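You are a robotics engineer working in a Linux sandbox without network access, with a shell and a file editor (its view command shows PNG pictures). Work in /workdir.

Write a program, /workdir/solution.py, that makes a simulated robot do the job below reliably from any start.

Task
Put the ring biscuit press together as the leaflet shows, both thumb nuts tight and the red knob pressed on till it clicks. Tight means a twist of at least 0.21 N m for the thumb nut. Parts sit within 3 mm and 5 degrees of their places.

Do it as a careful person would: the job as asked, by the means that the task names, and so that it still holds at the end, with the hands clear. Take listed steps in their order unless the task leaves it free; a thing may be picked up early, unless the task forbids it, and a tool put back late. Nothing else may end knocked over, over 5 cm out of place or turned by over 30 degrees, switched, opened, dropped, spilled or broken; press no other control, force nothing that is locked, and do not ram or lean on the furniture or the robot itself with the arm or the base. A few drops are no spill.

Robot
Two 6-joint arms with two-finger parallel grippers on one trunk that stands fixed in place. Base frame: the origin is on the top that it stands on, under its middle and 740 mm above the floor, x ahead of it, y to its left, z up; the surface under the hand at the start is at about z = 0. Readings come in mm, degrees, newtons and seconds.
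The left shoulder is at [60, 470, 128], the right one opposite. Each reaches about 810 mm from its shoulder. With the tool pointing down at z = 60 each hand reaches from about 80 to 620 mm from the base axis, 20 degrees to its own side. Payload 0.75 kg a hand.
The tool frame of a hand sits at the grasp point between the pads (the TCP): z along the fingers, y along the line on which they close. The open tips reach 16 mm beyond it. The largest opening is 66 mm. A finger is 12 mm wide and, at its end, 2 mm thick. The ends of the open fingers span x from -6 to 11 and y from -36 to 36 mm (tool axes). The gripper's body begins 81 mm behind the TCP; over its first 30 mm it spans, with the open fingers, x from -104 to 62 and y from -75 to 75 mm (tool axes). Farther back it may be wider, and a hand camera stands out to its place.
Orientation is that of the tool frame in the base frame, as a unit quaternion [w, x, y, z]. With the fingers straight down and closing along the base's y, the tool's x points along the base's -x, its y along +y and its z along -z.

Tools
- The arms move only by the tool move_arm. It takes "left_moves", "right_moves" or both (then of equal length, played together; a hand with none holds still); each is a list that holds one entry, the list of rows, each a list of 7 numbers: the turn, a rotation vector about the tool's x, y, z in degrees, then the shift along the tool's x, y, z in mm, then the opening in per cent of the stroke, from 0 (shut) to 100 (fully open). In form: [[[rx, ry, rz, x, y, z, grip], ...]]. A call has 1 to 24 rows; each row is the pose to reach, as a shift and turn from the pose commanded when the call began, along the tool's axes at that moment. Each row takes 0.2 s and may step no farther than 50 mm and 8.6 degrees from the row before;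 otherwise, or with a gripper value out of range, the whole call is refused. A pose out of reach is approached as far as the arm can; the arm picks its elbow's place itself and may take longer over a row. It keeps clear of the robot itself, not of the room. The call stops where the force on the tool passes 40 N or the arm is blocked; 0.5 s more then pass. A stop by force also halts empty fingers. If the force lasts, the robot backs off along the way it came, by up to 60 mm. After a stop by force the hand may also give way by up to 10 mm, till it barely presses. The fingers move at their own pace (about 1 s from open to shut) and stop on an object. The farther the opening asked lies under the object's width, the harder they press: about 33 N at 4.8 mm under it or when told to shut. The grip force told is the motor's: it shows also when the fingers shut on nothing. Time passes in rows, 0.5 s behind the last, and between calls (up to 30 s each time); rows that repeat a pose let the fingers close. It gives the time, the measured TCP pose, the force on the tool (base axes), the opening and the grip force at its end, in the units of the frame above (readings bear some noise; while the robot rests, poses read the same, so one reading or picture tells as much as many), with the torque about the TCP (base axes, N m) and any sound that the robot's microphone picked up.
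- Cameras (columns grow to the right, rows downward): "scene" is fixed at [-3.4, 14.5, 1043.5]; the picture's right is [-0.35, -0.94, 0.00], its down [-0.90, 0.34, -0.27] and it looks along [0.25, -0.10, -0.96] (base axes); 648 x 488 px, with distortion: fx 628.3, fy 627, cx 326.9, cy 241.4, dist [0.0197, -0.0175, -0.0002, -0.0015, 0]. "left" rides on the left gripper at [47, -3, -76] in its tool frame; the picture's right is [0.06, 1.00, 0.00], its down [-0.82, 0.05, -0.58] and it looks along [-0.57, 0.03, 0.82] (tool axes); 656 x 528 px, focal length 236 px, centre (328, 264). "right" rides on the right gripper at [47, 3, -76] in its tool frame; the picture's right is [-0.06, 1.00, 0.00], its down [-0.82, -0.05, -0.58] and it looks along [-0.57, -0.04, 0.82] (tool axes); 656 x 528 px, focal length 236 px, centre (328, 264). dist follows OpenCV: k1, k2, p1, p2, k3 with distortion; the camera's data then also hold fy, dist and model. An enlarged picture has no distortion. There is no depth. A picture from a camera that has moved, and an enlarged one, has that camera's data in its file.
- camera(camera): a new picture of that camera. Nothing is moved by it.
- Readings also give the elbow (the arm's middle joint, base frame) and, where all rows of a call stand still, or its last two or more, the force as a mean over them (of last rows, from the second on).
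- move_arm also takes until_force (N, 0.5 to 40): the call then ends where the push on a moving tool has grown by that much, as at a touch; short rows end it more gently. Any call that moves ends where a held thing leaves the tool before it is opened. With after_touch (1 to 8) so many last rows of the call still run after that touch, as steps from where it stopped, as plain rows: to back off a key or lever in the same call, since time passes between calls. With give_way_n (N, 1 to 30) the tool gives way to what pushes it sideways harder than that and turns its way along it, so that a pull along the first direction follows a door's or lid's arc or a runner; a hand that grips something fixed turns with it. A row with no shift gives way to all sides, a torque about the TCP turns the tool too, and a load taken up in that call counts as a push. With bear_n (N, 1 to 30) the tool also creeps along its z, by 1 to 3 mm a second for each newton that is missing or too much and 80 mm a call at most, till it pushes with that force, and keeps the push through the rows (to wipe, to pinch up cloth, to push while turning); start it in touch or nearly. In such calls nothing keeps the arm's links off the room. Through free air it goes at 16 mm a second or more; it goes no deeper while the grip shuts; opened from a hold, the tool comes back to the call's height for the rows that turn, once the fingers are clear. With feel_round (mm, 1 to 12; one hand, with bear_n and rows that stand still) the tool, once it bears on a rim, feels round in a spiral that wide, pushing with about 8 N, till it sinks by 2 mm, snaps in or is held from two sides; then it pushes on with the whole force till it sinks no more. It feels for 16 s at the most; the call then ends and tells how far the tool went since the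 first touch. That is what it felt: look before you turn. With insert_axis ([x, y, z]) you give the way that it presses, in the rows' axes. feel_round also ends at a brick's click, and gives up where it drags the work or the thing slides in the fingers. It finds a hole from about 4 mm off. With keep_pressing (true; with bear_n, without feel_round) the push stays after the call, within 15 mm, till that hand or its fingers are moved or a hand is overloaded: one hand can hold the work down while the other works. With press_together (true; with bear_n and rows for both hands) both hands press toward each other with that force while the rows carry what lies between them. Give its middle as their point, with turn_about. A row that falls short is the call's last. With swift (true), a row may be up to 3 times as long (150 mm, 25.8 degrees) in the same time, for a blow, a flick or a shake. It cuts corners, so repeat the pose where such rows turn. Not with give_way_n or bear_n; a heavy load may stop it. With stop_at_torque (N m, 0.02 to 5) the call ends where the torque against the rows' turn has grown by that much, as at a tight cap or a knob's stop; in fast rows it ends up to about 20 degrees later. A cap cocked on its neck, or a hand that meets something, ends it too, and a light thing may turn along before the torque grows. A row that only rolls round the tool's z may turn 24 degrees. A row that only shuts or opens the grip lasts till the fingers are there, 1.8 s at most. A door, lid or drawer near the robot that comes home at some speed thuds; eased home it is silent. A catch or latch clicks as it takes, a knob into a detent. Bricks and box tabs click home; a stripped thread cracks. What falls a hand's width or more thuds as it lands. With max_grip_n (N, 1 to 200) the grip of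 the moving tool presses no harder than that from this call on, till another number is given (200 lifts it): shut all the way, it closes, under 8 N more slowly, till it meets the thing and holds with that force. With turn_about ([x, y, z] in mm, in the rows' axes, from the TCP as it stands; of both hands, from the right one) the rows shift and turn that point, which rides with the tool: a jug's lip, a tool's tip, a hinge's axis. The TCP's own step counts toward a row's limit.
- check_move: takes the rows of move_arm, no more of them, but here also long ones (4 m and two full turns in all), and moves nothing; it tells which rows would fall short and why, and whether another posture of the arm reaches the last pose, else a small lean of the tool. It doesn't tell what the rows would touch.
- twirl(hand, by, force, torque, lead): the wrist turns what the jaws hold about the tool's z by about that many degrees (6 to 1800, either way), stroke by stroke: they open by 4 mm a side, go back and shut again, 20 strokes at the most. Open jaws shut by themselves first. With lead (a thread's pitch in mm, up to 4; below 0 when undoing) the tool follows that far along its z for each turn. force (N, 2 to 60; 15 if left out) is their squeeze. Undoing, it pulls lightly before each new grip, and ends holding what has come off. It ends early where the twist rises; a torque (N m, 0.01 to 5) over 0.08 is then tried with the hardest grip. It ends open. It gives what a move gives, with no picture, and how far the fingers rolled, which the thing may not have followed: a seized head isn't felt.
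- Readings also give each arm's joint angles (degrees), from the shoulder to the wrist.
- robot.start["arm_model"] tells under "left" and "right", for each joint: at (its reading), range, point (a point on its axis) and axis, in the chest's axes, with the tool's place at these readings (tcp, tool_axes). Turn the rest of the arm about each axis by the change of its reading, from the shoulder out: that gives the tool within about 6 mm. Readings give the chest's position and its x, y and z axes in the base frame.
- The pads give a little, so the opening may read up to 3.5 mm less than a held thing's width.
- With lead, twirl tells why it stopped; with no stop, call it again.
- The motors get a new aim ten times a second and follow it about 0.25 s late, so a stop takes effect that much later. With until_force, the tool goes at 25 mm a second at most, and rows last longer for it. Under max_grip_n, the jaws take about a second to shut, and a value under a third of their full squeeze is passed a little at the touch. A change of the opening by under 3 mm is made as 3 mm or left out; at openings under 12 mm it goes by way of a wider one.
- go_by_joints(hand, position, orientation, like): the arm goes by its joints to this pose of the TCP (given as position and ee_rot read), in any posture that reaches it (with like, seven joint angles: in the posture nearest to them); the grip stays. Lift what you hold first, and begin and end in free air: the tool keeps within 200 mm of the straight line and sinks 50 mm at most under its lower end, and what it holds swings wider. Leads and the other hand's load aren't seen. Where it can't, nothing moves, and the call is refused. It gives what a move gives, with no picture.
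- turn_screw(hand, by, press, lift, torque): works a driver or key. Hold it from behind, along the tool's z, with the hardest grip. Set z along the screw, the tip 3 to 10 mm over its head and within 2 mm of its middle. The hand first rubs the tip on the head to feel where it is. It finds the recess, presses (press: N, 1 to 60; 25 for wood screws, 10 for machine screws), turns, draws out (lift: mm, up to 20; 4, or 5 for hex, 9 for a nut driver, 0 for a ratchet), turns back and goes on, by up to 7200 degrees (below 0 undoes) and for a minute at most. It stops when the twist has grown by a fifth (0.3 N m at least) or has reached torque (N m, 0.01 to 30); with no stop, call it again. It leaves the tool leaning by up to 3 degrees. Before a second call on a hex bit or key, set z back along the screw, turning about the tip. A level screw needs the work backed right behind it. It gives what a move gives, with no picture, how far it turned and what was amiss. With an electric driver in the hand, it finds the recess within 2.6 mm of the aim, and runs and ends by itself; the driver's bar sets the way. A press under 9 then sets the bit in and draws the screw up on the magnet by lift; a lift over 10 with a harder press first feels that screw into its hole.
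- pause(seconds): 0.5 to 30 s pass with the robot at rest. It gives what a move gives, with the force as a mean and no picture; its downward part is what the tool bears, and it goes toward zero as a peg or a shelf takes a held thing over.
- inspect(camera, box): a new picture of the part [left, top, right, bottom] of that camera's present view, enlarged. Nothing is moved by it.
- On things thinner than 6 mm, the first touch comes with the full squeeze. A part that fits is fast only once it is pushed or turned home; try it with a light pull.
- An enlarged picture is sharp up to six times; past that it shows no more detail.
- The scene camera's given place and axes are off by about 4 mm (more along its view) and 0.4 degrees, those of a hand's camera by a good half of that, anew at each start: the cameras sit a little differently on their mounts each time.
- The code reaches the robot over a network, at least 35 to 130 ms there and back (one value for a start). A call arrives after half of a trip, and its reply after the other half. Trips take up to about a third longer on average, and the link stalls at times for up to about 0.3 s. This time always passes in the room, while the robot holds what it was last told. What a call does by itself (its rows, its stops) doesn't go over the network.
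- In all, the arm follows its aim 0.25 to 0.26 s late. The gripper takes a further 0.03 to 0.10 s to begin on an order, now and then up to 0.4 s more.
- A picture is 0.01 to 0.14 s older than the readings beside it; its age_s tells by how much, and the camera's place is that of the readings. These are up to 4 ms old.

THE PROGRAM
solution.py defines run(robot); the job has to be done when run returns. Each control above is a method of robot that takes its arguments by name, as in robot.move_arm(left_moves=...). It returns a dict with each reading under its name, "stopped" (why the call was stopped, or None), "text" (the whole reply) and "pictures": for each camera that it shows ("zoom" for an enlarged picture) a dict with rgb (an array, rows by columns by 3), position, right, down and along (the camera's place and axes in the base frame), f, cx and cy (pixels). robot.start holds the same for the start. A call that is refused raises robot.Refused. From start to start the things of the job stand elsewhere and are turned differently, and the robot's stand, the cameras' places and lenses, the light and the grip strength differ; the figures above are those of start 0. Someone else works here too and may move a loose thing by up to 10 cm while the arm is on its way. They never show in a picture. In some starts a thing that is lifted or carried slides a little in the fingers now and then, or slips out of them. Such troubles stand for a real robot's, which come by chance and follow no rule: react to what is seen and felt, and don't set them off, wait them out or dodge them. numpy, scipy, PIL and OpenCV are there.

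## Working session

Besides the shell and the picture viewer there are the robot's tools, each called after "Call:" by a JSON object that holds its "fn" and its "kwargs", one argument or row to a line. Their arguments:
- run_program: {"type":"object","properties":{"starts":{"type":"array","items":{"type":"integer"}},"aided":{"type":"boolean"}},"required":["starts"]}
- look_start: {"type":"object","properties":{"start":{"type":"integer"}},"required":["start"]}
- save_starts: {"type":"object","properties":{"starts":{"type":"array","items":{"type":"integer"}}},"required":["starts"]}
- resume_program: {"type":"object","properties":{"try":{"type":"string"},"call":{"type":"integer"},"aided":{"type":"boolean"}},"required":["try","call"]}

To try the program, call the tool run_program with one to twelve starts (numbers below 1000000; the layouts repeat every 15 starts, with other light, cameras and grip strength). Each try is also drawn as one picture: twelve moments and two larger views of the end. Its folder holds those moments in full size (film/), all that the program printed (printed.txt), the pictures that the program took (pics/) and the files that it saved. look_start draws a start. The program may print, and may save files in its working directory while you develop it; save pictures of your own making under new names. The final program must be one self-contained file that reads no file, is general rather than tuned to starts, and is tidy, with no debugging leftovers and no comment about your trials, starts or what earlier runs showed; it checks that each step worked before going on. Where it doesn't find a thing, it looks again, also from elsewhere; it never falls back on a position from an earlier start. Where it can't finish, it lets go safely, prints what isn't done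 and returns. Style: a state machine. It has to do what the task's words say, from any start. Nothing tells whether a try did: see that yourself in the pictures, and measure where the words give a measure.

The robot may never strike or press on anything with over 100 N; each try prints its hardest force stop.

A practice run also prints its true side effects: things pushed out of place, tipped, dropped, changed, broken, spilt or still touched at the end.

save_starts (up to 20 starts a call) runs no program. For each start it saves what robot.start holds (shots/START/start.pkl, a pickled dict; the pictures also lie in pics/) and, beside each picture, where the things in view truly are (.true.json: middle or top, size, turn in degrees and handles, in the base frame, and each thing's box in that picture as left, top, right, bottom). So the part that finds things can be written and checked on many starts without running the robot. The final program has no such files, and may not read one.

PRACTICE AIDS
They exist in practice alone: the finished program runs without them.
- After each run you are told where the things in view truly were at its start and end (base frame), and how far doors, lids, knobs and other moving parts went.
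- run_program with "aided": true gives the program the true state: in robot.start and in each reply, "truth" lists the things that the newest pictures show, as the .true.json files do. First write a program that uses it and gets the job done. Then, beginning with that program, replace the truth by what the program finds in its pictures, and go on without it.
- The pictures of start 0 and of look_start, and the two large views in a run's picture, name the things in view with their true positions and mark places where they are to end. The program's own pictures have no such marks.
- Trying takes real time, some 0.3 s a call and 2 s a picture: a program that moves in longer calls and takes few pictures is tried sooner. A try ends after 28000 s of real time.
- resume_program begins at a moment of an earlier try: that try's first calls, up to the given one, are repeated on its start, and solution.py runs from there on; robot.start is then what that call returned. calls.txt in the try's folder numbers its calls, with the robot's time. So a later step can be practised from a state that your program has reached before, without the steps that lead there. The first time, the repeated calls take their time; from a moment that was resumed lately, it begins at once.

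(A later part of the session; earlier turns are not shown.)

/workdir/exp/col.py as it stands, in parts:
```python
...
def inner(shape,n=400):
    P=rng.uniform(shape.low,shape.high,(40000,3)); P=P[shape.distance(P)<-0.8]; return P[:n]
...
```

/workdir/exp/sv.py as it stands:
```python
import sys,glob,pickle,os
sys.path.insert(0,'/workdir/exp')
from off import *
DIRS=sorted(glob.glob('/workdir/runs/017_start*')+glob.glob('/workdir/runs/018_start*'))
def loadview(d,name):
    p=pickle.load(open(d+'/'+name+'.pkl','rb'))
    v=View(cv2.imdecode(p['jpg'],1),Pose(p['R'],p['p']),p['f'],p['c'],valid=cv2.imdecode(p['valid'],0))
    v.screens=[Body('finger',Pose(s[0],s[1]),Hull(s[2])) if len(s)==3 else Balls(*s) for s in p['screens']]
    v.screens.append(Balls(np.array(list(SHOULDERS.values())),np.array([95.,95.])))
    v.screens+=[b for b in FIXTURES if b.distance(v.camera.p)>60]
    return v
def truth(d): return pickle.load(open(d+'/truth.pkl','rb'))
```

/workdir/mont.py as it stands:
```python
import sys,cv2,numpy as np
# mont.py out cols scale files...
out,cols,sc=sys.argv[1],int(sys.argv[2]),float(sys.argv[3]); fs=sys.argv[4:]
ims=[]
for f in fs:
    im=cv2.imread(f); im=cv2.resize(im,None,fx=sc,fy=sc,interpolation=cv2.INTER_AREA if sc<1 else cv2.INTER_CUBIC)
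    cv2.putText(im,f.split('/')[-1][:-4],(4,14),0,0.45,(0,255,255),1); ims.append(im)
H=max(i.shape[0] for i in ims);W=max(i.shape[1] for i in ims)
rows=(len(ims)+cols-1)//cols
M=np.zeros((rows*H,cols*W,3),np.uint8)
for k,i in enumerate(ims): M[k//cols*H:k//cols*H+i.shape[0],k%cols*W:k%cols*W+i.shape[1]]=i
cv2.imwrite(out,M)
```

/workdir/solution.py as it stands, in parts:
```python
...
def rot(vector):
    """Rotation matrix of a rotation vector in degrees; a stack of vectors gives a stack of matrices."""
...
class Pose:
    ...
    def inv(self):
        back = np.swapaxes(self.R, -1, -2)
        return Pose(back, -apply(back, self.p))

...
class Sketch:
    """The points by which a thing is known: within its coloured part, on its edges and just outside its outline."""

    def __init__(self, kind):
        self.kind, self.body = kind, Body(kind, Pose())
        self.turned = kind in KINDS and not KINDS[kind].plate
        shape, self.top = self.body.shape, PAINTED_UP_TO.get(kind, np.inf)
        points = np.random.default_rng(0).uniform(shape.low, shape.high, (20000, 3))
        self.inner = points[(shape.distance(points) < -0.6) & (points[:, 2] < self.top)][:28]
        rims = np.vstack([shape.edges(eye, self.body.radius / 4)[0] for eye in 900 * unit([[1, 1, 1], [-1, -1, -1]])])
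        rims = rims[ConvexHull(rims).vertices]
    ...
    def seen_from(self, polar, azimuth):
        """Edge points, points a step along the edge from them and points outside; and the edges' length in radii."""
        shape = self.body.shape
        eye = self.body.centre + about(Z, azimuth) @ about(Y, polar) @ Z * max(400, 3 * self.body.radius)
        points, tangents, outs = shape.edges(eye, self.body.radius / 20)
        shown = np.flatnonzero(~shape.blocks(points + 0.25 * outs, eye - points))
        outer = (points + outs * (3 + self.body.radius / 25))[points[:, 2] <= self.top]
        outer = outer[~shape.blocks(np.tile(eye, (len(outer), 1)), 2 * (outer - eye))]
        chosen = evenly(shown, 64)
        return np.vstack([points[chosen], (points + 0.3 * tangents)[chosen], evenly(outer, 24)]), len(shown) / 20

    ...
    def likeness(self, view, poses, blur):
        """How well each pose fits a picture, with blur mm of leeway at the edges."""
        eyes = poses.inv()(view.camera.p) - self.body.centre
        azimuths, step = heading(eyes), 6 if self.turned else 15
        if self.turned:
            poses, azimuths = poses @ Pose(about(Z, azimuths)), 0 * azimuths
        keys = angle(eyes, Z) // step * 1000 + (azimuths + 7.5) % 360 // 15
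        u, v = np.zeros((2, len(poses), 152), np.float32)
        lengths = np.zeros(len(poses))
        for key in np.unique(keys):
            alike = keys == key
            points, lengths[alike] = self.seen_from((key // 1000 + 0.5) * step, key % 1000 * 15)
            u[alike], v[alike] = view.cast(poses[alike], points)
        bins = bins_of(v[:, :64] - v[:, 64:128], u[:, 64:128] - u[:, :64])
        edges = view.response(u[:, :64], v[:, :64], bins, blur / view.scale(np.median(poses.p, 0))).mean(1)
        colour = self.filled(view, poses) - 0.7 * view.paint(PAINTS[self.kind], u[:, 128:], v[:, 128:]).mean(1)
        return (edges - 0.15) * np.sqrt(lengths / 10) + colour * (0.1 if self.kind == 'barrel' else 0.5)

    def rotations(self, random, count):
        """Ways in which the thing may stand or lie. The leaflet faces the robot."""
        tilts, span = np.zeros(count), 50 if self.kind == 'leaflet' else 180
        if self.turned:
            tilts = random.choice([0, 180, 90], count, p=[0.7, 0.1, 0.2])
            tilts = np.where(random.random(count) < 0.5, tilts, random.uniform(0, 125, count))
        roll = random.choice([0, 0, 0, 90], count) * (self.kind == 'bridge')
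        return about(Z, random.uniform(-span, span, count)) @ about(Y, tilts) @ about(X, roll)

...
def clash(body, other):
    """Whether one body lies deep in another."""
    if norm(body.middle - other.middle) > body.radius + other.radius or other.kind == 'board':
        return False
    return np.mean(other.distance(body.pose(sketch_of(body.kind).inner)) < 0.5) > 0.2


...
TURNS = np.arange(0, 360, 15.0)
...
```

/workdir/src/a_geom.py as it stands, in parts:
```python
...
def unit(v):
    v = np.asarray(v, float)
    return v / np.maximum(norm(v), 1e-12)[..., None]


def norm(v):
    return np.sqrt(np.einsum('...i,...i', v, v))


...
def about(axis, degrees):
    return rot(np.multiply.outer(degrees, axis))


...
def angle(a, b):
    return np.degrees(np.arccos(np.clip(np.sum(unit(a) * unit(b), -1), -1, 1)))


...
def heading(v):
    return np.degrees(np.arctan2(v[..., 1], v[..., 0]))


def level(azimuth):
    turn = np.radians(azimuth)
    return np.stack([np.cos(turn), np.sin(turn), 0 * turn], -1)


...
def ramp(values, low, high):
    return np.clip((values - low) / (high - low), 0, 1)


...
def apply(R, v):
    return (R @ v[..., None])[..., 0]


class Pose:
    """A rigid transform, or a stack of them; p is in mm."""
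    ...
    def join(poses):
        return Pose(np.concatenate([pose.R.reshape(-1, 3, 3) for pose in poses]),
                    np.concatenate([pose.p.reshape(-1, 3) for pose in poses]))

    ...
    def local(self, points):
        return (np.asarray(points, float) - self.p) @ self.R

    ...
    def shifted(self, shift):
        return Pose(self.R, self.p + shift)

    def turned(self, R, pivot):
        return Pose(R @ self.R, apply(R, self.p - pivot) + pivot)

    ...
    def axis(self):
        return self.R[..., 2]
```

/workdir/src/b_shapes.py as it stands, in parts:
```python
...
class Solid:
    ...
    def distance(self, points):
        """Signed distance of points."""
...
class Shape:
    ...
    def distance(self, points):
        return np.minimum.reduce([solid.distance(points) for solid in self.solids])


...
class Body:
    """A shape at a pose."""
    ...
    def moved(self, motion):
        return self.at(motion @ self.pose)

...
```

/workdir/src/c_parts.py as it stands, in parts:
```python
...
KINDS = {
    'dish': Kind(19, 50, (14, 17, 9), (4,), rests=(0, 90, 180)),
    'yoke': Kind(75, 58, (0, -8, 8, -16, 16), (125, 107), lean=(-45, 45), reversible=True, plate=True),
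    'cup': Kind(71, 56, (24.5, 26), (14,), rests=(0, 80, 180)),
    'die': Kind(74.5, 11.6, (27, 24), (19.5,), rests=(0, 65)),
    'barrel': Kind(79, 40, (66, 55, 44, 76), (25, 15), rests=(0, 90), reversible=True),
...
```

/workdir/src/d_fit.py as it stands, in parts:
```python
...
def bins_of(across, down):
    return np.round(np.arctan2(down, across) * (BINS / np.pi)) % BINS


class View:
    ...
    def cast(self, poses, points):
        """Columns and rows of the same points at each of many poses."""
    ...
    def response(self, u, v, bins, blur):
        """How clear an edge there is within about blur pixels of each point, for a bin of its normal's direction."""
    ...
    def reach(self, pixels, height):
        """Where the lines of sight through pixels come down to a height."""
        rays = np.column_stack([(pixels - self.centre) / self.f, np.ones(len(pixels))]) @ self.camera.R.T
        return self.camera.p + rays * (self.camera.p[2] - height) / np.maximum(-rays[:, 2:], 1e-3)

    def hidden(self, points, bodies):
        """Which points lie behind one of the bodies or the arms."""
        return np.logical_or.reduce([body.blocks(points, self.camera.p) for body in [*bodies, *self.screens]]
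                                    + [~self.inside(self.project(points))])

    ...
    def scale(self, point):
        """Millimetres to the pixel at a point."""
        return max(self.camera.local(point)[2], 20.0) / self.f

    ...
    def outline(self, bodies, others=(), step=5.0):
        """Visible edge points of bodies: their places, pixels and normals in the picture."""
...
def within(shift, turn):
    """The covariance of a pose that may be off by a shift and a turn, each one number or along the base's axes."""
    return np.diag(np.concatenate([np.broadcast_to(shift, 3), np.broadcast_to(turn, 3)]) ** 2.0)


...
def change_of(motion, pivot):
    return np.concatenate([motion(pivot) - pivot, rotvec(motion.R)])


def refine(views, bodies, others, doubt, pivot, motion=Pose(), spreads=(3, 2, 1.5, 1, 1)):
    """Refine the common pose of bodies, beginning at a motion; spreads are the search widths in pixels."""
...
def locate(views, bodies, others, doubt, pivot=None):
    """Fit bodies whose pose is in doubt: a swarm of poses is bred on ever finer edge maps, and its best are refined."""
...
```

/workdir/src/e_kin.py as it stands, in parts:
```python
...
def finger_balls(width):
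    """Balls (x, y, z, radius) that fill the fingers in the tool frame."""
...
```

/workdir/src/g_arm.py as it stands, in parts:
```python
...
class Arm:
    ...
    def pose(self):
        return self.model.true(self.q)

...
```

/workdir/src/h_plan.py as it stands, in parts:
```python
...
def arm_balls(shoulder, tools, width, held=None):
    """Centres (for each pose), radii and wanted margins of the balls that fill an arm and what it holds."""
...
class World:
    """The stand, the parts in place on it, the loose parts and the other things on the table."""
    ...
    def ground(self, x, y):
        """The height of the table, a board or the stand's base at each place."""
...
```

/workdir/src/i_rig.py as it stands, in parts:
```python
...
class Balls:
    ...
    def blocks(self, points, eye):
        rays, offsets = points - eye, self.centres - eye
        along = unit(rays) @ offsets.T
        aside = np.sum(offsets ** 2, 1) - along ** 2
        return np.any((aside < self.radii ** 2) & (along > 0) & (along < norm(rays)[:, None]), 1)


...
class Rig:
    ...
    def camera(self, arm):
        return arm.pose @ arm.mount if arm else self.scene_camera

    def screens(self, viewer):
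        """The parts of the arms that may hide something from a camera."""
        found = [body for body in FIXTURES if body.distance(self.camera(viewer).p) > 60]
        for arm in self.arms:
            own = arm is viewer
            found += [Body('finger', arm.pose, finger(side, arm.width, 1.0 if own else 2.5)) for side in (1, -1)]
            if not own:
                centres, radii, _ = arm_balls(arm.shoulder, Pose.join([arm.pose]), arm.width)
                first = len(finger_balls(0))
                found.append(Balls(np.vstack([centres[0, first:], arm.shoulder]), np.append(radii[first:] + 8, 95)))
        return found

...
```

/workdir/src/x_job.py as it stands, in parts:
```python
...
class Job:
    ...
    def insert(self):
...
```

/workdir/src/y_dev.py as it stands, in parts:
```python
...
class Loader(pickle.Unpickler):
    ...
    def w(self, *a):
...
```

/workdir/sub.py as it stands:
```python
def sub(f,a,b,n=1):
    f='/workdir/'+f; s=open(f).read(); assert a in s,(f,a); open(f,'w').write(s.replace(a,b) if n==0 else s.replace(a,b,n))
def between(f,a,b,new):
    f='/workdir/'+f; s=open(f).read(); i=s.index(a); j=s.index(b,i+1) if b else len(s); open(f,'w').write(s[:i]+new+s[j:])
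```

```bash
cd /workdir && export OMP_NUM_THREADS=1 OPENBLAS_NUM_THREADS=1 && cat > src/d_search.py <<'E'
# ---------------------------------------------------------------- finding things

PAINTS = {'stand': 'green', 'leaflet': 'print', 'board': 'blue', 'knob': 'red', 'cup': 'brass', 'yoke': 'white',
          'bridge': 'green', 'dish': 'white', 'plunger': 'white', 'sleeve': 'black', 'die': 'black', 'nut': 'brass',
          'barrel': 'steel'}
PAINTED_UP_TO = {'stand': 19, 'plunger': 15}
TABLE_LOW, TABLE_HIGH = np.array([-10, -600]), np.array([760, 640])


def evenly(rows, count):
    return rows[np.linspace(0, len(rows) - 1, count).astype(int)]


def mean_at(paint, u, v):
    return cv2.remap(paint, u, v, cv2.INTER_NEAREST, borderValue=0.2).mean(1)


class Sketch:
    """The points by which a thing is known: within its coloured part, on its edges and just outside its outline.
    The barrel mirrors what is round it, so it is known by its bright rim."""

    def __init__(self, kind):
        self.kind, self.body = kind, Body(kind, Pose())
        self.turned = kind in KINDS and not KINDS[kind].plate
        shape, self.top = self.body.shape, PAINTED_UP_TO.get(kind, np.inf)
        points = np.random.default_rng(0).uniform(shape.low, shape.high, (20000, 3))
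        points = points[shape.distance(points) < -0.6]
        self.weight, self.inner = points.mean(0), points[points[:, 2] < self.top][:28]
        if kind == 'barrel':
            self.inner[:20] = 19.1 * level(np.arange(20) * 18) + 87.5 * Z
        rims = np.vstack([shape.edges(eye, self.body.radius / 4)[0] for eye in 900 * unit([[1, 1, 1], [-1, -1, -1]])])
        self.rims = rims[np.unique(np.argmax(rims @ unit(np.random.default_rng(0).normal(size=(120, 3))).T, 0))]

    @lru_cache(None)
    def seen_from(self, polar, azimuth):
        """Edge points, points a step along the edge from them and points outside; and the edges' length in radii."""
        shape = self.body.shape
        eye = self.body.centre + about(Z, azimuth) @ about(Y, polar) @ Z * max(400, 3 * self.body.radius)
        points, tangents, outs = shape.edges(eye, self.body.radius / 20)
        shown = np.flatnonzero(~shape.blocks(points + 0.25 * outs, eye - points))
        outer = (points + outs * (3 + self.body.radius / 25))[points[:, 2] <= self.top]
        outer = outer[~shape.blocks(np.tile(eye, (len(outer), 1)), 2 * (outer - eye))]
        chosen = evenly(shown, 64)
        return np.vstack([points[chosen], (points + 0.3 * tangents)[chosen], evenly(outer, 24)]), len(shown) / 20

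    def marks(self, view, poses):
        """Columns and rows of those points for each pose, and the edges' lengths."""
        eyes = poses.inv()(view.camera.p) - self.body.centre
        azimuths, step = heading(eyes), 6 if self.turned else 15
        if self.turned:
            poses, azimuths = poses @ Pose(about(Z, azimuths)), 0 * azimuths
        keys = angle(eyes, Z) // step * 1000 + (azimuths + 7.5) % 360 // 15
        u, v = np.zeros((2, len(poses), 152), np.float32)
        lengths = np.zeros(len(poses))
        for key in np.unique(keys):
            alike = keys == key
            points, lengths[alike] = self.seen_from((key // 1000 + 0.5) * step, key % 1000 * 15)
            u[alike], v[alike] = view.cast(poses[alike], points)
        return u, v, lengths

    def likeness(self, view, paint, poses, blur):
        """How well each pose fits a picture, with blur mm of leeway at the edges."""
        u, v, lengths = self.marks(view, poses)
        bins = bins_of(v[:, :64] - v[:, 64:128], u[:, 64:128] - u[:, :64])
        edges = view.response(u[:, :64], v[:, :64], bins, blur / view.scale(np.median(poses.p, 0))).mean(1)
        colour = mean_at(paint, *view.cast(poses, self.inner)) - 0.7 * mean_at(paint, u[:, 128:], v[:, 128:])
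        return (edges - 0.15) * (lengths / 10) ** 0.3 + colour * 0.5

    def rotations(self, random, count):
        """Ways in which the thing may stand or lie. The leaflet faces the robot."""
        tilts, span = np.zeros(count), 50 if self.kind == 'leaflet' else 180
        if self.turned:
            tilts = random.choice([0, 180, 90], count, p=[0.7, 0.1, 0.2])
            tilts = np.where(random.random(count) < 0.5, tilts, random.uniform(0, 125, count))
        roll = random.choice([0, 0, 0, 90], count) * (self.kind == 'bridge')
        return about(Z, random.uniform(-span, span, count)) @ about(Y, tilts) @ about(X, roll)

    def rested(self, poses, world):
        """The poses raised or lowered till the thing lies on what is under it, and how likely it is to stay so."""
        rims = (poses.R.reshape(-1, 3) @ self.rims.T).reshape(len(poses), 3, -1) + poses.p[..., None]
        gaps = rims[:, 2] - (world.ground(rims[:, 0], rims[:, 1]) if self.kind in KINDS else 0)
        lowest = gaps.min(1, keepdims=True)
        touching = gaps < lowest + 2.5
        for leaflet in [body for body in world.others if body.kind == 'leaflet']:
            near = leaflet.distance(poses.p) < 2 * self.body.radius
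            touching[near] |= np.abs(leaflet.distance(rims[near].swapaxes(1, 2) - lowest[near, None] * Z)) < 9
        levers = rims[:, :2] - poses(self.weight)[:, :2, None]
        overhang = np.max([np.where(touching, way[0] * levers[:, 0] + way[1] * levers[:, 1], 99).min(1)
                           for way in level(TURNS[::3])], 0)
        upright = np.abs(poses.axis[:, 2]) if self.kind in ('barrel', 'sleeve') else poses.axis[:, 2]
        return poses.shifted(-lowest * Z), 0.55 + 0.35 * ramp(overhang, 16, 1) + 0.1 * ramp(upright, 0.97, 0.995)


sketch_of = lru_cache(None)(Sketch)


class Find:
    """A thing as fitted in a picture. quality tells how well it fits there; gain also counts how much it explains,
    and how likely it is to lie so."""

    def __init__(self, view, paint, body, world, fit):
        self.body = body = body.moved(fit.motion)
        self.view, sketch, poses = view, sketch_of(body.kind), Pose.join([body.pose])
        seen = sketch.inner[~view.hidden(body.pose(sketch.inner), world.bodies)]
        self.quality = self.gain = 0.0
        if len(seen) > 4 and fit.count:
            u, v, _ = sketch.marks(view, poses)
            inside, outside = mean_at(paint, *view.cast(poses, seen))[0], mean_at(paint, u[:, 128:], v[:, 128:])[0]
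            self.quality = fit.score * ramp(inside, 0.1, 0.7) * (1 - 0.8 * outside * (body.kind != 'barrel'))
            self.quality *= fit.count / (fit.count + 6) * ramp(len(seen), -8, 20)
            self.gain = (self.quality * sketch.rested(poses, world)[1][0] - 0.25) * fit.count ** 0.4


def seeds_of(view, contrast, kind, others, near, reach, random):
    """Lines of sight, each 1 mm down, to pixels that stand out by a thing's colour."""
    weights = np.maximum(contrast[::2, ::2], 0).ravel().astype(float) ** 3 + 1e-9
    rows, columns = np.divmod(random.choice(len(weights), 12000, p=weights / weights.sum()), contrast[0, ::2].size)
    points = view.reach(2.0 * np.column_stack([columns, rows]), 20)
    rays = (points - view.camera.p) / (view.camera.p[2] - 20)
    keep = np.all((points[:, :2] > TABLE_LOW) & (points[:, :2] < TABLE_HIGH), 1) & (contrast[2 * rows, 2 * columns] > 0.1)
    keep &= view.camera.local(points)[:, 2] < 2.2 * view.f
    if near is not None:
        keep &= norm(np.cross(unit(rays), near - view.camera.p)) < reach + Body(kind, Pose()).radius
    lifted = points - rays * (75 if kind == 'barrel' else 0) * (random.random((len(rays), 1)) < 0.5)
    return rays[keep][~view.hidden(lifted[keep], others)]


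def leaders(order, places, axes):
    """The first few in an order that differ in place or axis, at most five for one place."""
    chosen, crowd = [], np.zeros(len(places))
    while len(order) and len(chosen) < 36:
        chosen.append(order[0])
        near = norm(places[order] - places[order[0]]) < 1
        crowd[order[near]] += 1
        order = order[~(near & (norm(axes[order] - axes[order[0]]) < 1)) & (crowd[order] < 5)]
    return np.array(chosen)


def clash(body, other):
    """Whether one body lies deep in another."""
    if norm(body.middle - other.middle) > body.radius + other.radius or other.kind in ('board', 'peg'):
        return False
    return np.mean(other.distance(body.pose(sketch_of(body.kind).inner)) < 0.5) > 0.2


def candidates(view, paint, kind, world, near, reach):
    """Poses of a thing that fit a picture: a swarm is sown on pixels of its colour and bred."""
    sketch, random, count = sketch_of(kind), np.random.default_rng(0), 24000
    span = int(2 * sketch.body.radius / view.scale(300 * X if near is None else near)) | 1
    contrast = paint - 0.8 * cv2.blur(paint, (span, span)) * (kind in KINDS)
    rays = seeds_of(view, contrast, kind, world.bodies, near, reach, random)
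    if len(rays) < 5:
        return []
    rays, R = rays[random.integers(len(rays), size=count)], sketch.rotations(random, count)
    marks = apply(R, sketch.inner[random.integers(len(sketch.inner), size=count)])
    heights = marks[:, 2] - (R[:, 2] @ sketch.rims.T).min(1) + 4
    swarm = Pose(R, view.camera.p + rays * (view.camera.p[2] - heights)[:, None] - marks)
    swarm = swarm[np.argsort(0.3 * random.random(count) - mean_at(contrast, *view.cast(swarm, sketch.inner)))[:7000]]
    for blur in np.geomspace(3 + sketch.body.radius / 15, max(0.8, 1.4 * view.scale(np.median(swarm.p, 0))), 7):
        swarm, odds = sketch.rested(swarm, world)
        middles = swarm(sketch.body.centre)
        scores = sketch.likeness(view, paint, swarm, blur) + 0.5 * odds
        scores -= 0 if near is None else norm(middles - near) > reach
        best = leaders(np.argsort(-scores)[:3000], middles / (8 + sketch.body.radius / 3), swarm.axis / 0.35)
        elders, parents = swarm[best], best[(len(best) * random.random(1800) ** 2).astype(int)]
        sizes = blur * random.choice([0.4, 1, 2], (len(parents), 1))
        turns = random.normal(size=(len(parents), 3)) * np.degrees(sizes / sketch.body.radius)
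        turns[:, :2] *= (random.random((len(parents), 1)) < 0.6) * (1 if sketch.turned else 0.3 * (kind in KINDS))
        young = swarm[parents].turned(rot(turns), middles[parents])
        swarm = Pose.join([elders, young.shifted(random.normal(size=turns.shape) * sizes * 0.6)])
    bodies = (Body(kind, elders[i]) for i in range(len(elders)))
    return list(islice((body for body in bodies if not any(clash(body, other) for other in world.bodies)), 7))


def find(views, kind, world, near=None, reach=np.inf, guess=None):
    """Search pictures for a thing that the world doesn't hold yet, within reach of a point. What is found in one
    picture is tried in the others. Gives its best Find, with the gain of all; or None."""
    others, finds = world.bodies, []
    paints = [view.paint(PAINTS[kind], others) for view in views]
    doubt = within((4, 4, 2), 5 if kind in KINDS else (0.4, 0.4, 3))
    for view, paint in zip(views, paints):
        bodies = candidates(view, paint, kind, world, near, reach) + ([] if guess is None else [Body(kind, guess)])
        found = [Find(view, paint, body, world, refine([view], [body], others, doubt, body.middle, spreads=(2.5, 1.5, 1)))
                 for body in bodies]
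        for first in sorted([each for each in found if each.gain > 0], key=lambda each: -each.gain)[:3]:
            checks = [first] + [Find(other, tint, first.body, world, locate([other], [first.body], others, doubt))
                                for other, tint in zip(views, paints) if other is not view]
            finds.append((sum(check.gain for check in checks), max(checks, key=lambda check: check.gain)))
    gain, best = max(finds, key=lambda pair: pair[0], default=(0, None))
    if gain > 0:
        best.gain = gain
        return best
    return None


E
cat > exp/det.py <<'E'
import sys; sys.path.insert(0,'/workdir/exp')
from sv import *
ORDER=['stand','leaflet','board','board','knob','cup','yoke','bridge','dish','plunger','sleeve','sleeve','die','nut','nut','barrel']
sel=sys.argv[1:]
for d in DIRS:
    if sel and d[-2:] not in sel: continue
    V=[loadview(d,n) for n in ('scene','left_b','right_b')]; T=truth(d); w=World(); t0=time.process_time(); out=[]
    for n,k in enumerate(ORDER):
        if n==4:
            for v in V[1:]:
                f=locate([v],[w.stand]+[b for b in w.others if b.kind=='board'],[],within(10,1),w.stand.middle)
                out.append('anchor%.2f/%.0f'%(f.score,norm(change_of(f.motion,w.stand.middle)[:3]))); m=f.motion.inv(); v.camera=m@v.camera
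                v.screens=[s.moved(m) if isinstance(s,Body) and s.kind=='finger' else s for s in v.screens]
        f=find(V if n>=4 else V[:1],k,w)
        vis=[t for t in T.get(k,[]) if any(not v.hidden(np.array([t['centre']]),[])[0] for v in V)]
        if f is None: out.append('%s:none%s'%(k,'!!' if vis else '')); continue
        t=min(T.get(k,[]),key=lambda t:norm(t['centre']-f.body.middle),default=None)
        e=norm((t['centre']-f.body.middle)[:2]) if t else -1; tl=angle(f.body.pose.axis,Z); tt=t.get('tilt',0) if t else 0
        if k in KINDS and KINDS[k].reversible: tl=min(tl,180-tl); tt=min(tt,180-tt)
        ok=e<27 and abs(tl-tt)<15
        if not ok or f.gain<1.5: out.append('%s%s q%.2f g%.1f %s e%.0f t%.0f/%.0f%s'%('' if ok else 'X-',k,f.quality,f.gain,'slr'[V.index(f.view)],e,tl,tt,'' if vis else ' hid'))
        if k=='stand': w.stand=f.body
        else: (w.loose if k in KINDS else w.others).append(f.body)
    print(d[-2:],'%.0fs'%(time.process_time()-t0),' | '.join(out),flush=True)
    for v,name in zip(V,'slr'):
        im=v.rgb[:,:,::-1].copy()
        for b in w.bodies:
            for u in v.outline([b],[o for o in w.bodies if o is not b],4)[1]: cv2.circle(im,(int(u[0]),int(u[1])),2,(255,0,255),-1)
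        cv2.imwrite('/tmp/det_%s_%s.jpg'%(name,d[-2:]),im)
E
cat > exp/det2.sh <<'E'
cd /workdir; export OMP_NUM_THREADS=1 OPENBLAS_NUM_THREADS=1
(python exp/det.py 15 16 17 18 19 20 > /tmp/d1.txt &  python exp/det.py 21 23 24 25 26 28 > /tmp/d2.txt; wait); cat /tmp/d1.txt /tmp/d2.txt
E
python - <<'E'
from sub import *
sub('src/i_rig.py',"""            if not own:
                centres, radii, _ = arm_balls(arm.shoulder, Pose.join([arm.pose]), arm.width)
                first = len(finger_balls(0))
                found.append""","""            centres, radii, _ = arm_balls(arm.shoulder, Pose.join([arm.pose]), arm.width)
            first = -12 if own else len(finger_balls(0))
            found.append""")
E
bash exp/det2.sh
```

```text
15 62s leaflet q0.40 g1.4 s e-1 t0/0 hid | board q0.35 g0.6 s e16 t0/0 | board:none!! | anchor0.50/18 | anchor0.58/17 | knob:none | plunger q0.46 g1.3 r e18 t86/84 | X-barrel q0.65 g3.8 l e436 t39/0
16 67s board q0.42 g1.0 s e7 t0/0 | anchor0.71/8 | anchor0.62/8 | X-barrel q0.74 g5.1 r e437 t90/0
17 60s board q0.57 g1.1 s e7 t0/0 | anchor0.65/10 | anchor0.75/9
18 57s anchor0.76/7 | anchor0.73/8 | X-barrel q0.66 g2.8 l e441 t83/90
19 64s anchor0.72/8 | anchor0.66/8 | X-nut q0.43 g1.8 l e6 t7/46 | X-barrel q0.52 g1.7 l e693 t87/88
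20 66s leaflet q0.47 g0.6 s e12 t0/0 | anchor0.67/2 | anchor0.78/2 | X-die q0.61 g0.8 s e6 t166/0
21 65s X-leaflet q0.28 g0.2 s e405 t0/0 hid | board q0.59 g1.2 s e13 t0/0 | board:none!! | anchor0.67/15 | anchor0.67/15 | yoke q0.63 g1.3 l e14 t4/5
23 72s leaflet q0.44 g0.4 s e9 t0/0 | board q0.60 g1.4 s e8 t0/0 | anchor0.71/7 | anchor0.67/8
24 73s board q0.45 g0.9 s e17 t0/0 | board:none!! | anchor0.73/16 | anchor0.70/15 | X-barrel q0.74 g3.0 l e417 t89/90
25 63s leaflet q0.35 g1.2 s e15 t0/0 | anchor0.76/8 | anchor0.81/9 | cup q0.70 g1.5 s e9 t0/0
26 62s leaflet q0.29 g0.4 s e15 t0/0 | board q0.43 g0.5 s e8 t0/0 | anchor0.67/12 | anchor0.75/12 | yoke:none
28 57s board q0.37 g0.4 s e10 t0/0 | anchor0.56/6 | anchor0.74/6 | X-knob q0.62 g1.8 r e5 t23/0 | nut q0.76 g1.1 s e10 t4/0 | X-barrel q0.76 g2.2 r e59 t81/52
```

```bash
cd /workdir && python mont.py view/m.png 3 0.42 /tmp/det_r_16.jpg /tmp/det_l_18.jpg /tmp/det_l_24.jpg /tmp/det_r_28.jpg /tmp/det_l_15.jpg /tmp/det_l_26.jpg
```

```text
(no output)
```

View /workdir/view/m.png

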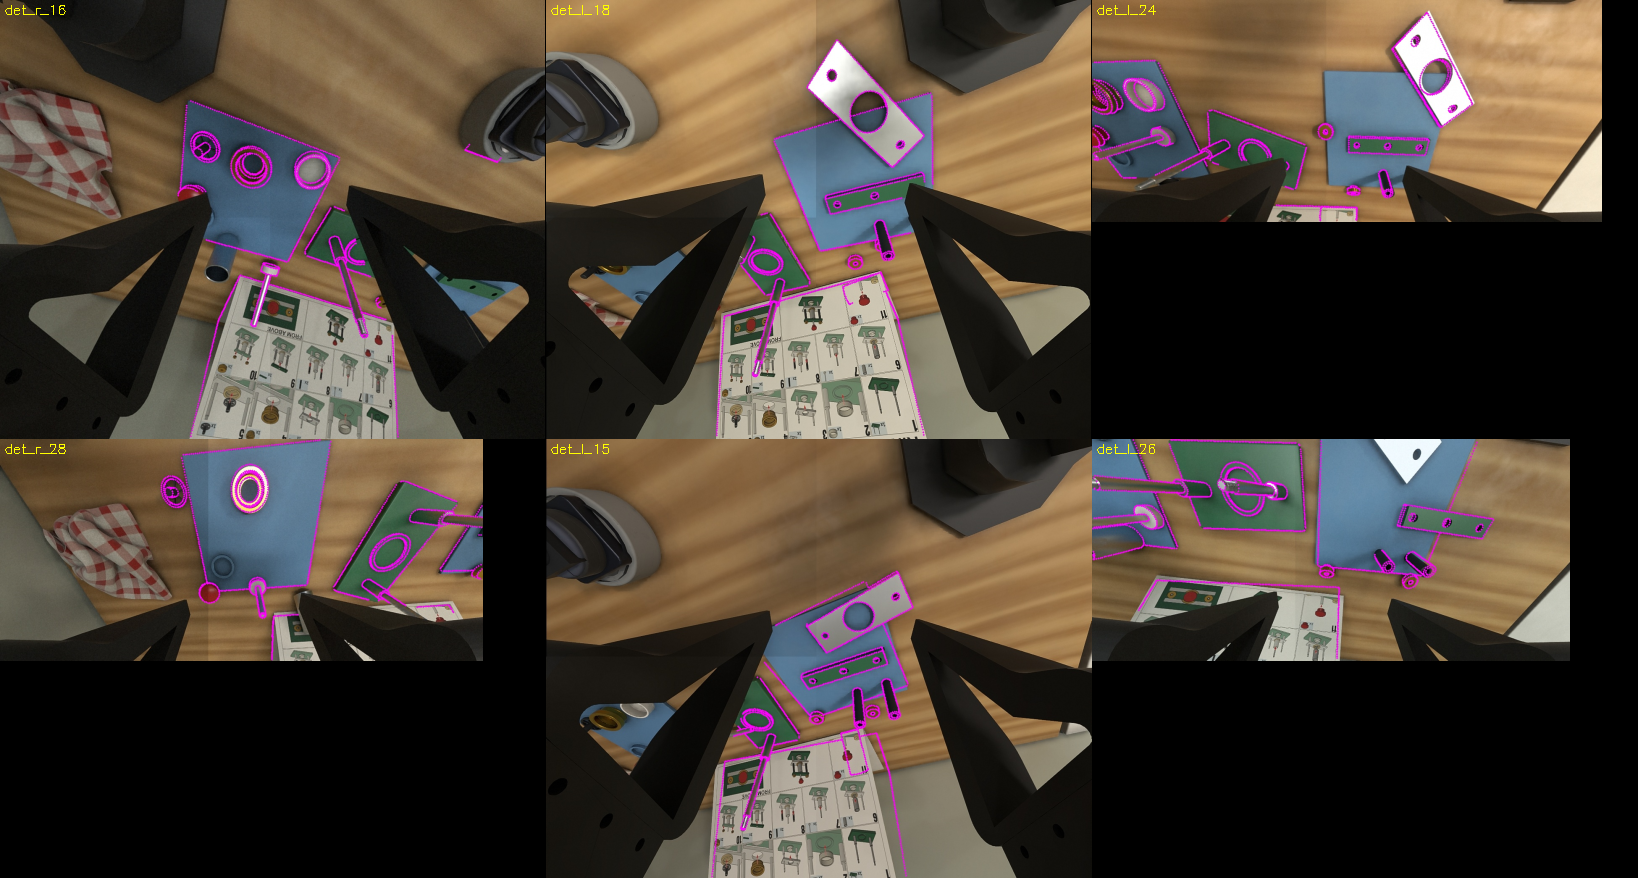

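```bash
cd /workdir && export OMP_NUM_THREADS=1 OPENBLAS_NUM_THREADS=1 && python - <<'E'
from sub import *
between('src/d_search.py',"    return np.mean(other.distance(body.pose(sketch_of","def candidates","""    sketch = sketch_of(body.kind)
    return np.mean(other.distance(body.pose(sketch.inner)) < 0.5) > 0.2 \\
        or other.distance(body.pose(sketch.rims)).min() < -4 - other.radius / 25


""")
sub('src/d_search.py',"for other in world.bodies)), 7))","for other in others)), 7))")
sub('src/d_search.py',"    bodies = (Body(kind, elders[i]) for i in range(len(elders)))\n","    bodies, others = (Body(kind, elders[i]) for i in range(len(elders))), world.bodies + FIXTURES * (kind in KINDS)\n")
sub('src/d_search.py',"u, v, _ = sketch.marks(view, poses)","u, v, lengths = sketch.marks(view, poses)\n            shown = fit.count * max(5 * view.scale(body.middle), 0.5) / (lengths[0] * body.radius)")
sub('src/d_search.py',"* ramp(len(seen), -8, 20)","* ramp(shown, 0, 0.7) ** 0.5")
sub('src/d_search.py',"""            self.gain = (self.quality * sketch.rested(poses, world)[1][0] - 0.25) * fit.count ** 0.4""",
"""            chance = (0.28 if body.kind in KINDS else 0.15) * ramp(shown, 0, 0.7)
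            self.gain = (self.quality * sketch.rested(poses, world)[1][0] - chance) * fit.count ** 0.4""")
sub('exp/det.py',"if n==4:","if n==1:"); sub('exp/det.py',"V if n>=4 else","V if n>=1 else")
sub('exp/det.py',"out.append('anchor%.2f/%.0f'%(f.score,norm(change_of(f.motion,w.stand.middle)[:3]))); ","")
sub('exp/det.py',"f.gain<1.5","f.gain<1.8")
E
bash exp/det2.sh
```

```text
15 73s knob:none | plunger q0.40 g0.6 r e18 t86/84 | barrel q0.53 g0.7 r e16 t1/0
16 70s 
17 71s 
18 66s 
19 80s X-knob q0.51 g1.9 r e10 t4/19 | X-barrel q0.36 g0.2 l e685 t0/88
20 82s X-die q0.61 g0.3 s e6 t166/0
21 75s X-leaflet q0.17 g0.7 s e405 t0/0 hid | X-yoke q0.27 g0.1 r e523 t1/5
23 78s leaflet q0.44 g1.5 s e9 t0/0 | knob q0.61 g1.6 s e8 t5/0
24 82s 
25 76s cup q0.70 g1.0 s e9 t0/0
26 73s yoke q0.23 g0.6 l e18 t1/0 hid
28 74s nut q0.76 g0.8 s e10 t3/0 | X-barrel q0.53 g1.4 r e37 t80/52
```

```bash
cd /workdir && grep -h -E "PLAN|  at |stroke|grasp r|grasp l|  lim|  free T" runs/016*/log.txt | sed -E 's/ +/ /g' | cut -c1-130 | head -56; grep -E "reach_" runs/012_start7/log.txt | sed -E 's/ +/ /g; s/ sd.*//' | cut -c1-150; cat exp/mock.py | head -50
```

```text
[317 0s 0] PLAN -1 1.4567245125966357 left 0 -255.0 240.0
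[324 558s 30] stroke None w 26.8 F [ 4.2 -6.5 3.7] T [0.03 0.18 0. ]
[326 565s 47] stroke None w 26.5 F [ 1.8 -3.3 1.2] T [-0.25 -0.15 0.03]
[328 572s 63] stroke None w 26.4 F [ 1.3 -5.1 0.1] T [-0.23 -0.16 0.05]
[330 579s 84] stroke None w 26.3 F [ 3.8 -7.9 2.1] T [-0.1 0.05 0.02]
[332 586s 104] stroke None w 26.2 F [ 3.6 -5.6 2.6] T [-0.2 -0.15 0.03]
[334 593s 123] stroke None w 26.3 F [ 1.9 -3.8 0.2] T [-0.12 -0.24 0.02]
[336 599s 139] stroke None w 26.3 F [ 4. -10.6 3.1] T [ 0.17 -0.02 0.03]
[338 606s 156] stroke None w 26.3 F [ 5. -8.8 3.4] T [0.3 0.22 0.04]
[340 612s 179] stroke None w 26.3 F [-2.4 3.7 -0.1] T [-0.16 -0.27 0.07]
[343 617s 194] grasp left_grasp_force: 33.4
[344 618s 200] at 12.0 None w 26.3 T [-0.06 -0.21 0.04] q6 lag 0.28
[345 620s 205] at 24.0 None w 26.3 T [ 0.14 -0.09 0.06] q6 lag 0.32
[347 622s 212] at 36.0 None w 26.3 T [ 0.04 -0.01 0.1 ] q6 lag -0.09
[348 623s 217] at 48.0 None w 26.3 T [0.16 0.02 0.05] q6 lag 0.47
[350 624s 227] at 60.0 None w 26.3 T [-0.07 -0.15 0.1 ] q6 lag 0.33
[351 626s 231] at 72.0 None w 26.3 T [0.11 0.11 0.07] q6 lag 0.18
[353 628s 240] at 84.0 None w 26.3 T [-0.22 -0.18 0.16] q6 lag 0.75
[354 629s 244] at 96.0 None w 26.3 T [-0.05 -0.09 0.37] q6 lag 1.24
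[356 631s 250] at 108.0 None w 26.8 T [-0.2 -0.16 0.36] q6 lag 1.63
[357 632s 256] at 120.0 None w 26.8 T [-0.24 -0.03 0.2 ] q6 lag 0.42
[359 634s 264] at 132.0 None w 26.3 T [-0.06 0.05 0.37] q6 lag 1.47
[360 635s 269] at 144.0 None w 26.9 T [0.04 0.06 0.27] q6 lag 1.11
[362 637s 276] at 156.0 None w 26.4 T [-0.15 -0.11 0.08] q6 lag 0.22
[363 638s 281] at 168.0 None w 26.6 T [-0.06 -0.17 0.34] q6 lag 1.75
[365 640s 287] at 180.0 None w 26.9 T [0.07 0.08 0.17] q6 lag 1.17
[366 642s 291] at 192.0 None w 26.3 T [-0.06 -0.08 0.3 ] q6 lag 1.15
[368 643s 297] at 204.0 None w 26.9 T [-0.11 -0.09 0.31] q6 lag 1.22
[369 645s 301] at 216.0 None w 26.5 T [-0.06 0.01 0.07] q6 lag 0.40
[371 646s 307] at 228.0 None w 26.5 T [0.11 0.11 0.38] q6 lag 1.77
[374 650s 315] PLAN 1 2.97378669438891 right 20 -187.5 217.5
[382 671s 346] stroke None w 26.8 F [ -1.8 -11.1 -4.8] T [ 0.11 -0.03 0.05]
[384 676s 360] stroke None w 26.4 F [-0.6 -7.8 -1. ] T [ 0.15 -0.22 0.01]
[386 683s 375] stroke None w 26.4 F [-1.1 -8.7 -0.2] T [ 0.21 -0.19 0. ]
[388 689s 390] stroke None w 26.5 F [-1.8 -7.2 -0.1] T [ 0.12 -0.08 0.04]
[390 695s 405] stroke None w 26.8 F [-2.9 -7.7 -0.2] T [0.18 0.02 0.1 ]
[392 702s 421] stroke None w 27.0 F [-1.5 -7.5 0.5] T [ 0.08 -0.08 0.05]
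[394 708s 434] stroke None w 26.4 F [ -1.7 -10.7 -0.5] T [ 0.13 -0.14 0.05]
[396 714s 455] stroke None w 26.3 F [ -2.9 -10.3 -0.5] T [ 0.17 -0.16 0.06]
[398 720s 470] stroke None w 26.4 F [-1.4 -8.2 0.5] T [0.13 0.03 0.04]
[400 726s 480] stroke None w 26.4 F [-0.5 -4. -0.4] T [ 0.24 -0.03 0.06]
[403 730s 488] grasp right_grasp_force: 33.5
[404 734s 506] lim 0.15 stopped in row 18 (right hand): the torque grew by the amount asked; the commanded pose is now the measure
[408 742s 523] free T [0.01 0.05 0. ]
[410 745s 536] lim 0.25 stopped in row 5 (right hand): the torque grew by the amount asked; the commanded pose is now the measured
[414 750s 549] free T [-0.08 -0.01 -0.02]
[416 756s 570] lim 0.35 None T [ 0.07 -0.01 0.06] turned 146.82673780008884 elbow: [117.1, -350.1, 402.9]
[421 766s 596] free T [ 0.1 -0.06 -0.04]
[423 776s 636] lim 0.5 stopped in row 24 (right hand): the held thing left the tool; the commanded pose is now the measured one T 
[428 786s 666] free T [ 0.34 0.15 -0.88]
[10 30s 46] fit f003_reach_dish ['right'] score 0.83 n 494 shift [-2.8 6.28 -1.3 ] turn [ 0.47 -0.77 -0. ]
[31 66s 113] fit f008_reach_yoke ['left'] score 0.80 n 374 shift [ 1.9 1.82 -1.3 ] turn [-0.75 0.23 0.04]
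[63 126s 215] fit f013_reach_cup ['right'] score 0.67 n 729 shift [-2.06 1.17 -0.61] turn [ 0.04 0.1 -0. ]
[92 171s 292] fit f020_reach_die ['right'] score 0.65 n 467 shift [ 0.15 2.16 -0.27] turn [-0.16 0.07 0. ]
[115 212s 362] fit f025_reach_barrel ['right'] score 0.73 n 375 shift [-1.56 0.13 0.81] turn [ 0.16 -0.42 -0. ]
[156 277s 483] fit f032_reach_plunger ['right'] score 0.87 n 289 shift [-3.09 1.18 0.3 ] turn [ 0.01 0.25 -0. ]
[179 316s 557] fit f037_reach_sleeve ['left'] score 0.84 n 267 shift [ 1.12 0.19 -0.99] turn [-0.07 -0.28 0. ]
[206 363s 644] fit f042_reach_sleeve ['left'] score 0.86 n 260 shift [ 1. 0.47 -0.77] turn [ 0.07 0.09 -0. ]
[245 427s 787] fit f049_reach_bridge ['left'] score 0.83 n 290 shift [-0.52 0.12 -0.05] turn [-0.1 -0.25 0.21]
[270 468s 882] fit f054_reach_nut ['left'] score 0.56 n 301 shift [-1.34 0.84 2.06] turn [ 0.65 0.81 -0. ]
[298 513s 989] fit f061_reach_nut ['left'] score 0.63 n 259 shift [0.3 2.47 2.2 ] turn [ 0.7 -0.83 0. ]
[320 551s 1067] fit f066_reach_knob ['right'] score 0.77 n 198 shift [-0.97 0.83 0.28] turn [ 0.24 -0.48 0. ]
# kinematic dry run: python exp/mock.py START...
import sys,os,pickle,json,time,glob
os.makedirs('/tmp/mock',exist_ok=True); os.chdir('/tmp/mock')
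for f in glob.glob('*'): os.remove(f)
G={}
import types
mod=types.ModuleType('sol'); sys.modules['sol']=mod; G=mod.__dict__
exec(compile(open('/workdir/solution.py').read(),'/workdir/solution.py','exec'),G)
globals().update({k:G[k] for k in('np','Pose','rot','rotvec','Rotation','quaternion_matrix','camera_pose','KINDS','Fit','norm','joints_for','SHOULDERS')})
class Mock:
    class Refused(Exception): pass
    def __init__(s,n):
        s.start=pickle.load(open(f'/workdir/shots/{n}/start.pkl','rb'))
        T=[]
        for c in('scene','left','right'):
            for t in json.load(open(f'/workdir/shots/{n}/pics/000_{c}.true.json'))['things']:
                if not any(t['centre']==u['centre'] for u in T): T.append(t)
        s.start['truth']=T; s.t=0; s.pics=0; s.n=n
        s.P={h:Pose(quaternion_matrix(s.start[h+'_ee_rot']),s.start[h+'_position']) for h in('left','right')}; s.w={h:66. for h in s.P}
        s.M={h:s.P[h].inv()@camera_pose(s.start['pictures'][h]) for h in s.P}
    def reply(s):
        r=dict(stopped=None,text='',clock=s.t)
        for h,P in s.P.items():
            q=Rotation.from_matrix(P.R).as_quat(); r.update({h+'_position':list(P.p),h+'_ee_rot':[q[3],*q[:3]],h+'_grip_width':s.w[h],h+'_force':[0,0,0],h+'_ft_torque':[0,0,0]})
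        return r
    def move_arm(s,left_moves=None,right_moves=None,swift=False,**kw):
        for h,m in(('left',left_moves),('right',right_moves)):
            if not m: continue
            rows=m[0]; assert 1<=len(rows)<=24; last=Pose(); k=3 if swift else 1
            for r in rows:
                T=Pose(rot(r[:3]),r[3:6]); d,a=last.gap(T); last=T
                assert d<=50*k and a<=8.6*k,(d,a)
            s.P[h]=s.P[h]@last; w=rows[-1][6]*0.66
            s.w[h]=w if w>0 else KINDS[G['DEV']['job'].part.kind].width
            s.t+=0.2*len(rows)+0.6
        return s.reply()
    def pause(s,seconds): s.t+=seconds; return s.reply()
    def inspect(s,camera,box):
        p=dict(s.start['pictures'][camera]); s.pics+=1
        if camera!='scene':
            C=s.P[camera]@s.M[camera]; p.update(position=C.p,right=C.R[:,0],down=C.R[:,1],along=C.R[:,2])
        return dict(pictures=dict(zoom=p))
fake=lambda views,bodies,*a,**k:Fit(Pose(),0.8,300,np.eye(6)*0.1,bodies[0].middle)
G['locate']=G['refine']=fake; G['Arm'].PLAY=np.full(6,1e-3)
_init=G['Job'].__init__
def init(self,r): G['DEV']['job']=self; _init(self,r)
G['Job'].__init__=init
if os.environ.get('MOCKX'): exec(open(os.environ['MOCKX']).read(),G)
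for n in sys.argv[1:]:
    m=Mock(int(n)); t=time.time(); G['DEV'].update(calls=0); G['log']('START',n); G['run'](m); print('start',n,'sim %.0f pics %d cpu %.0f'%(m.t,m.pics,time.time()-t),'placed',len(G['DEV']['job'].world.placed))
```

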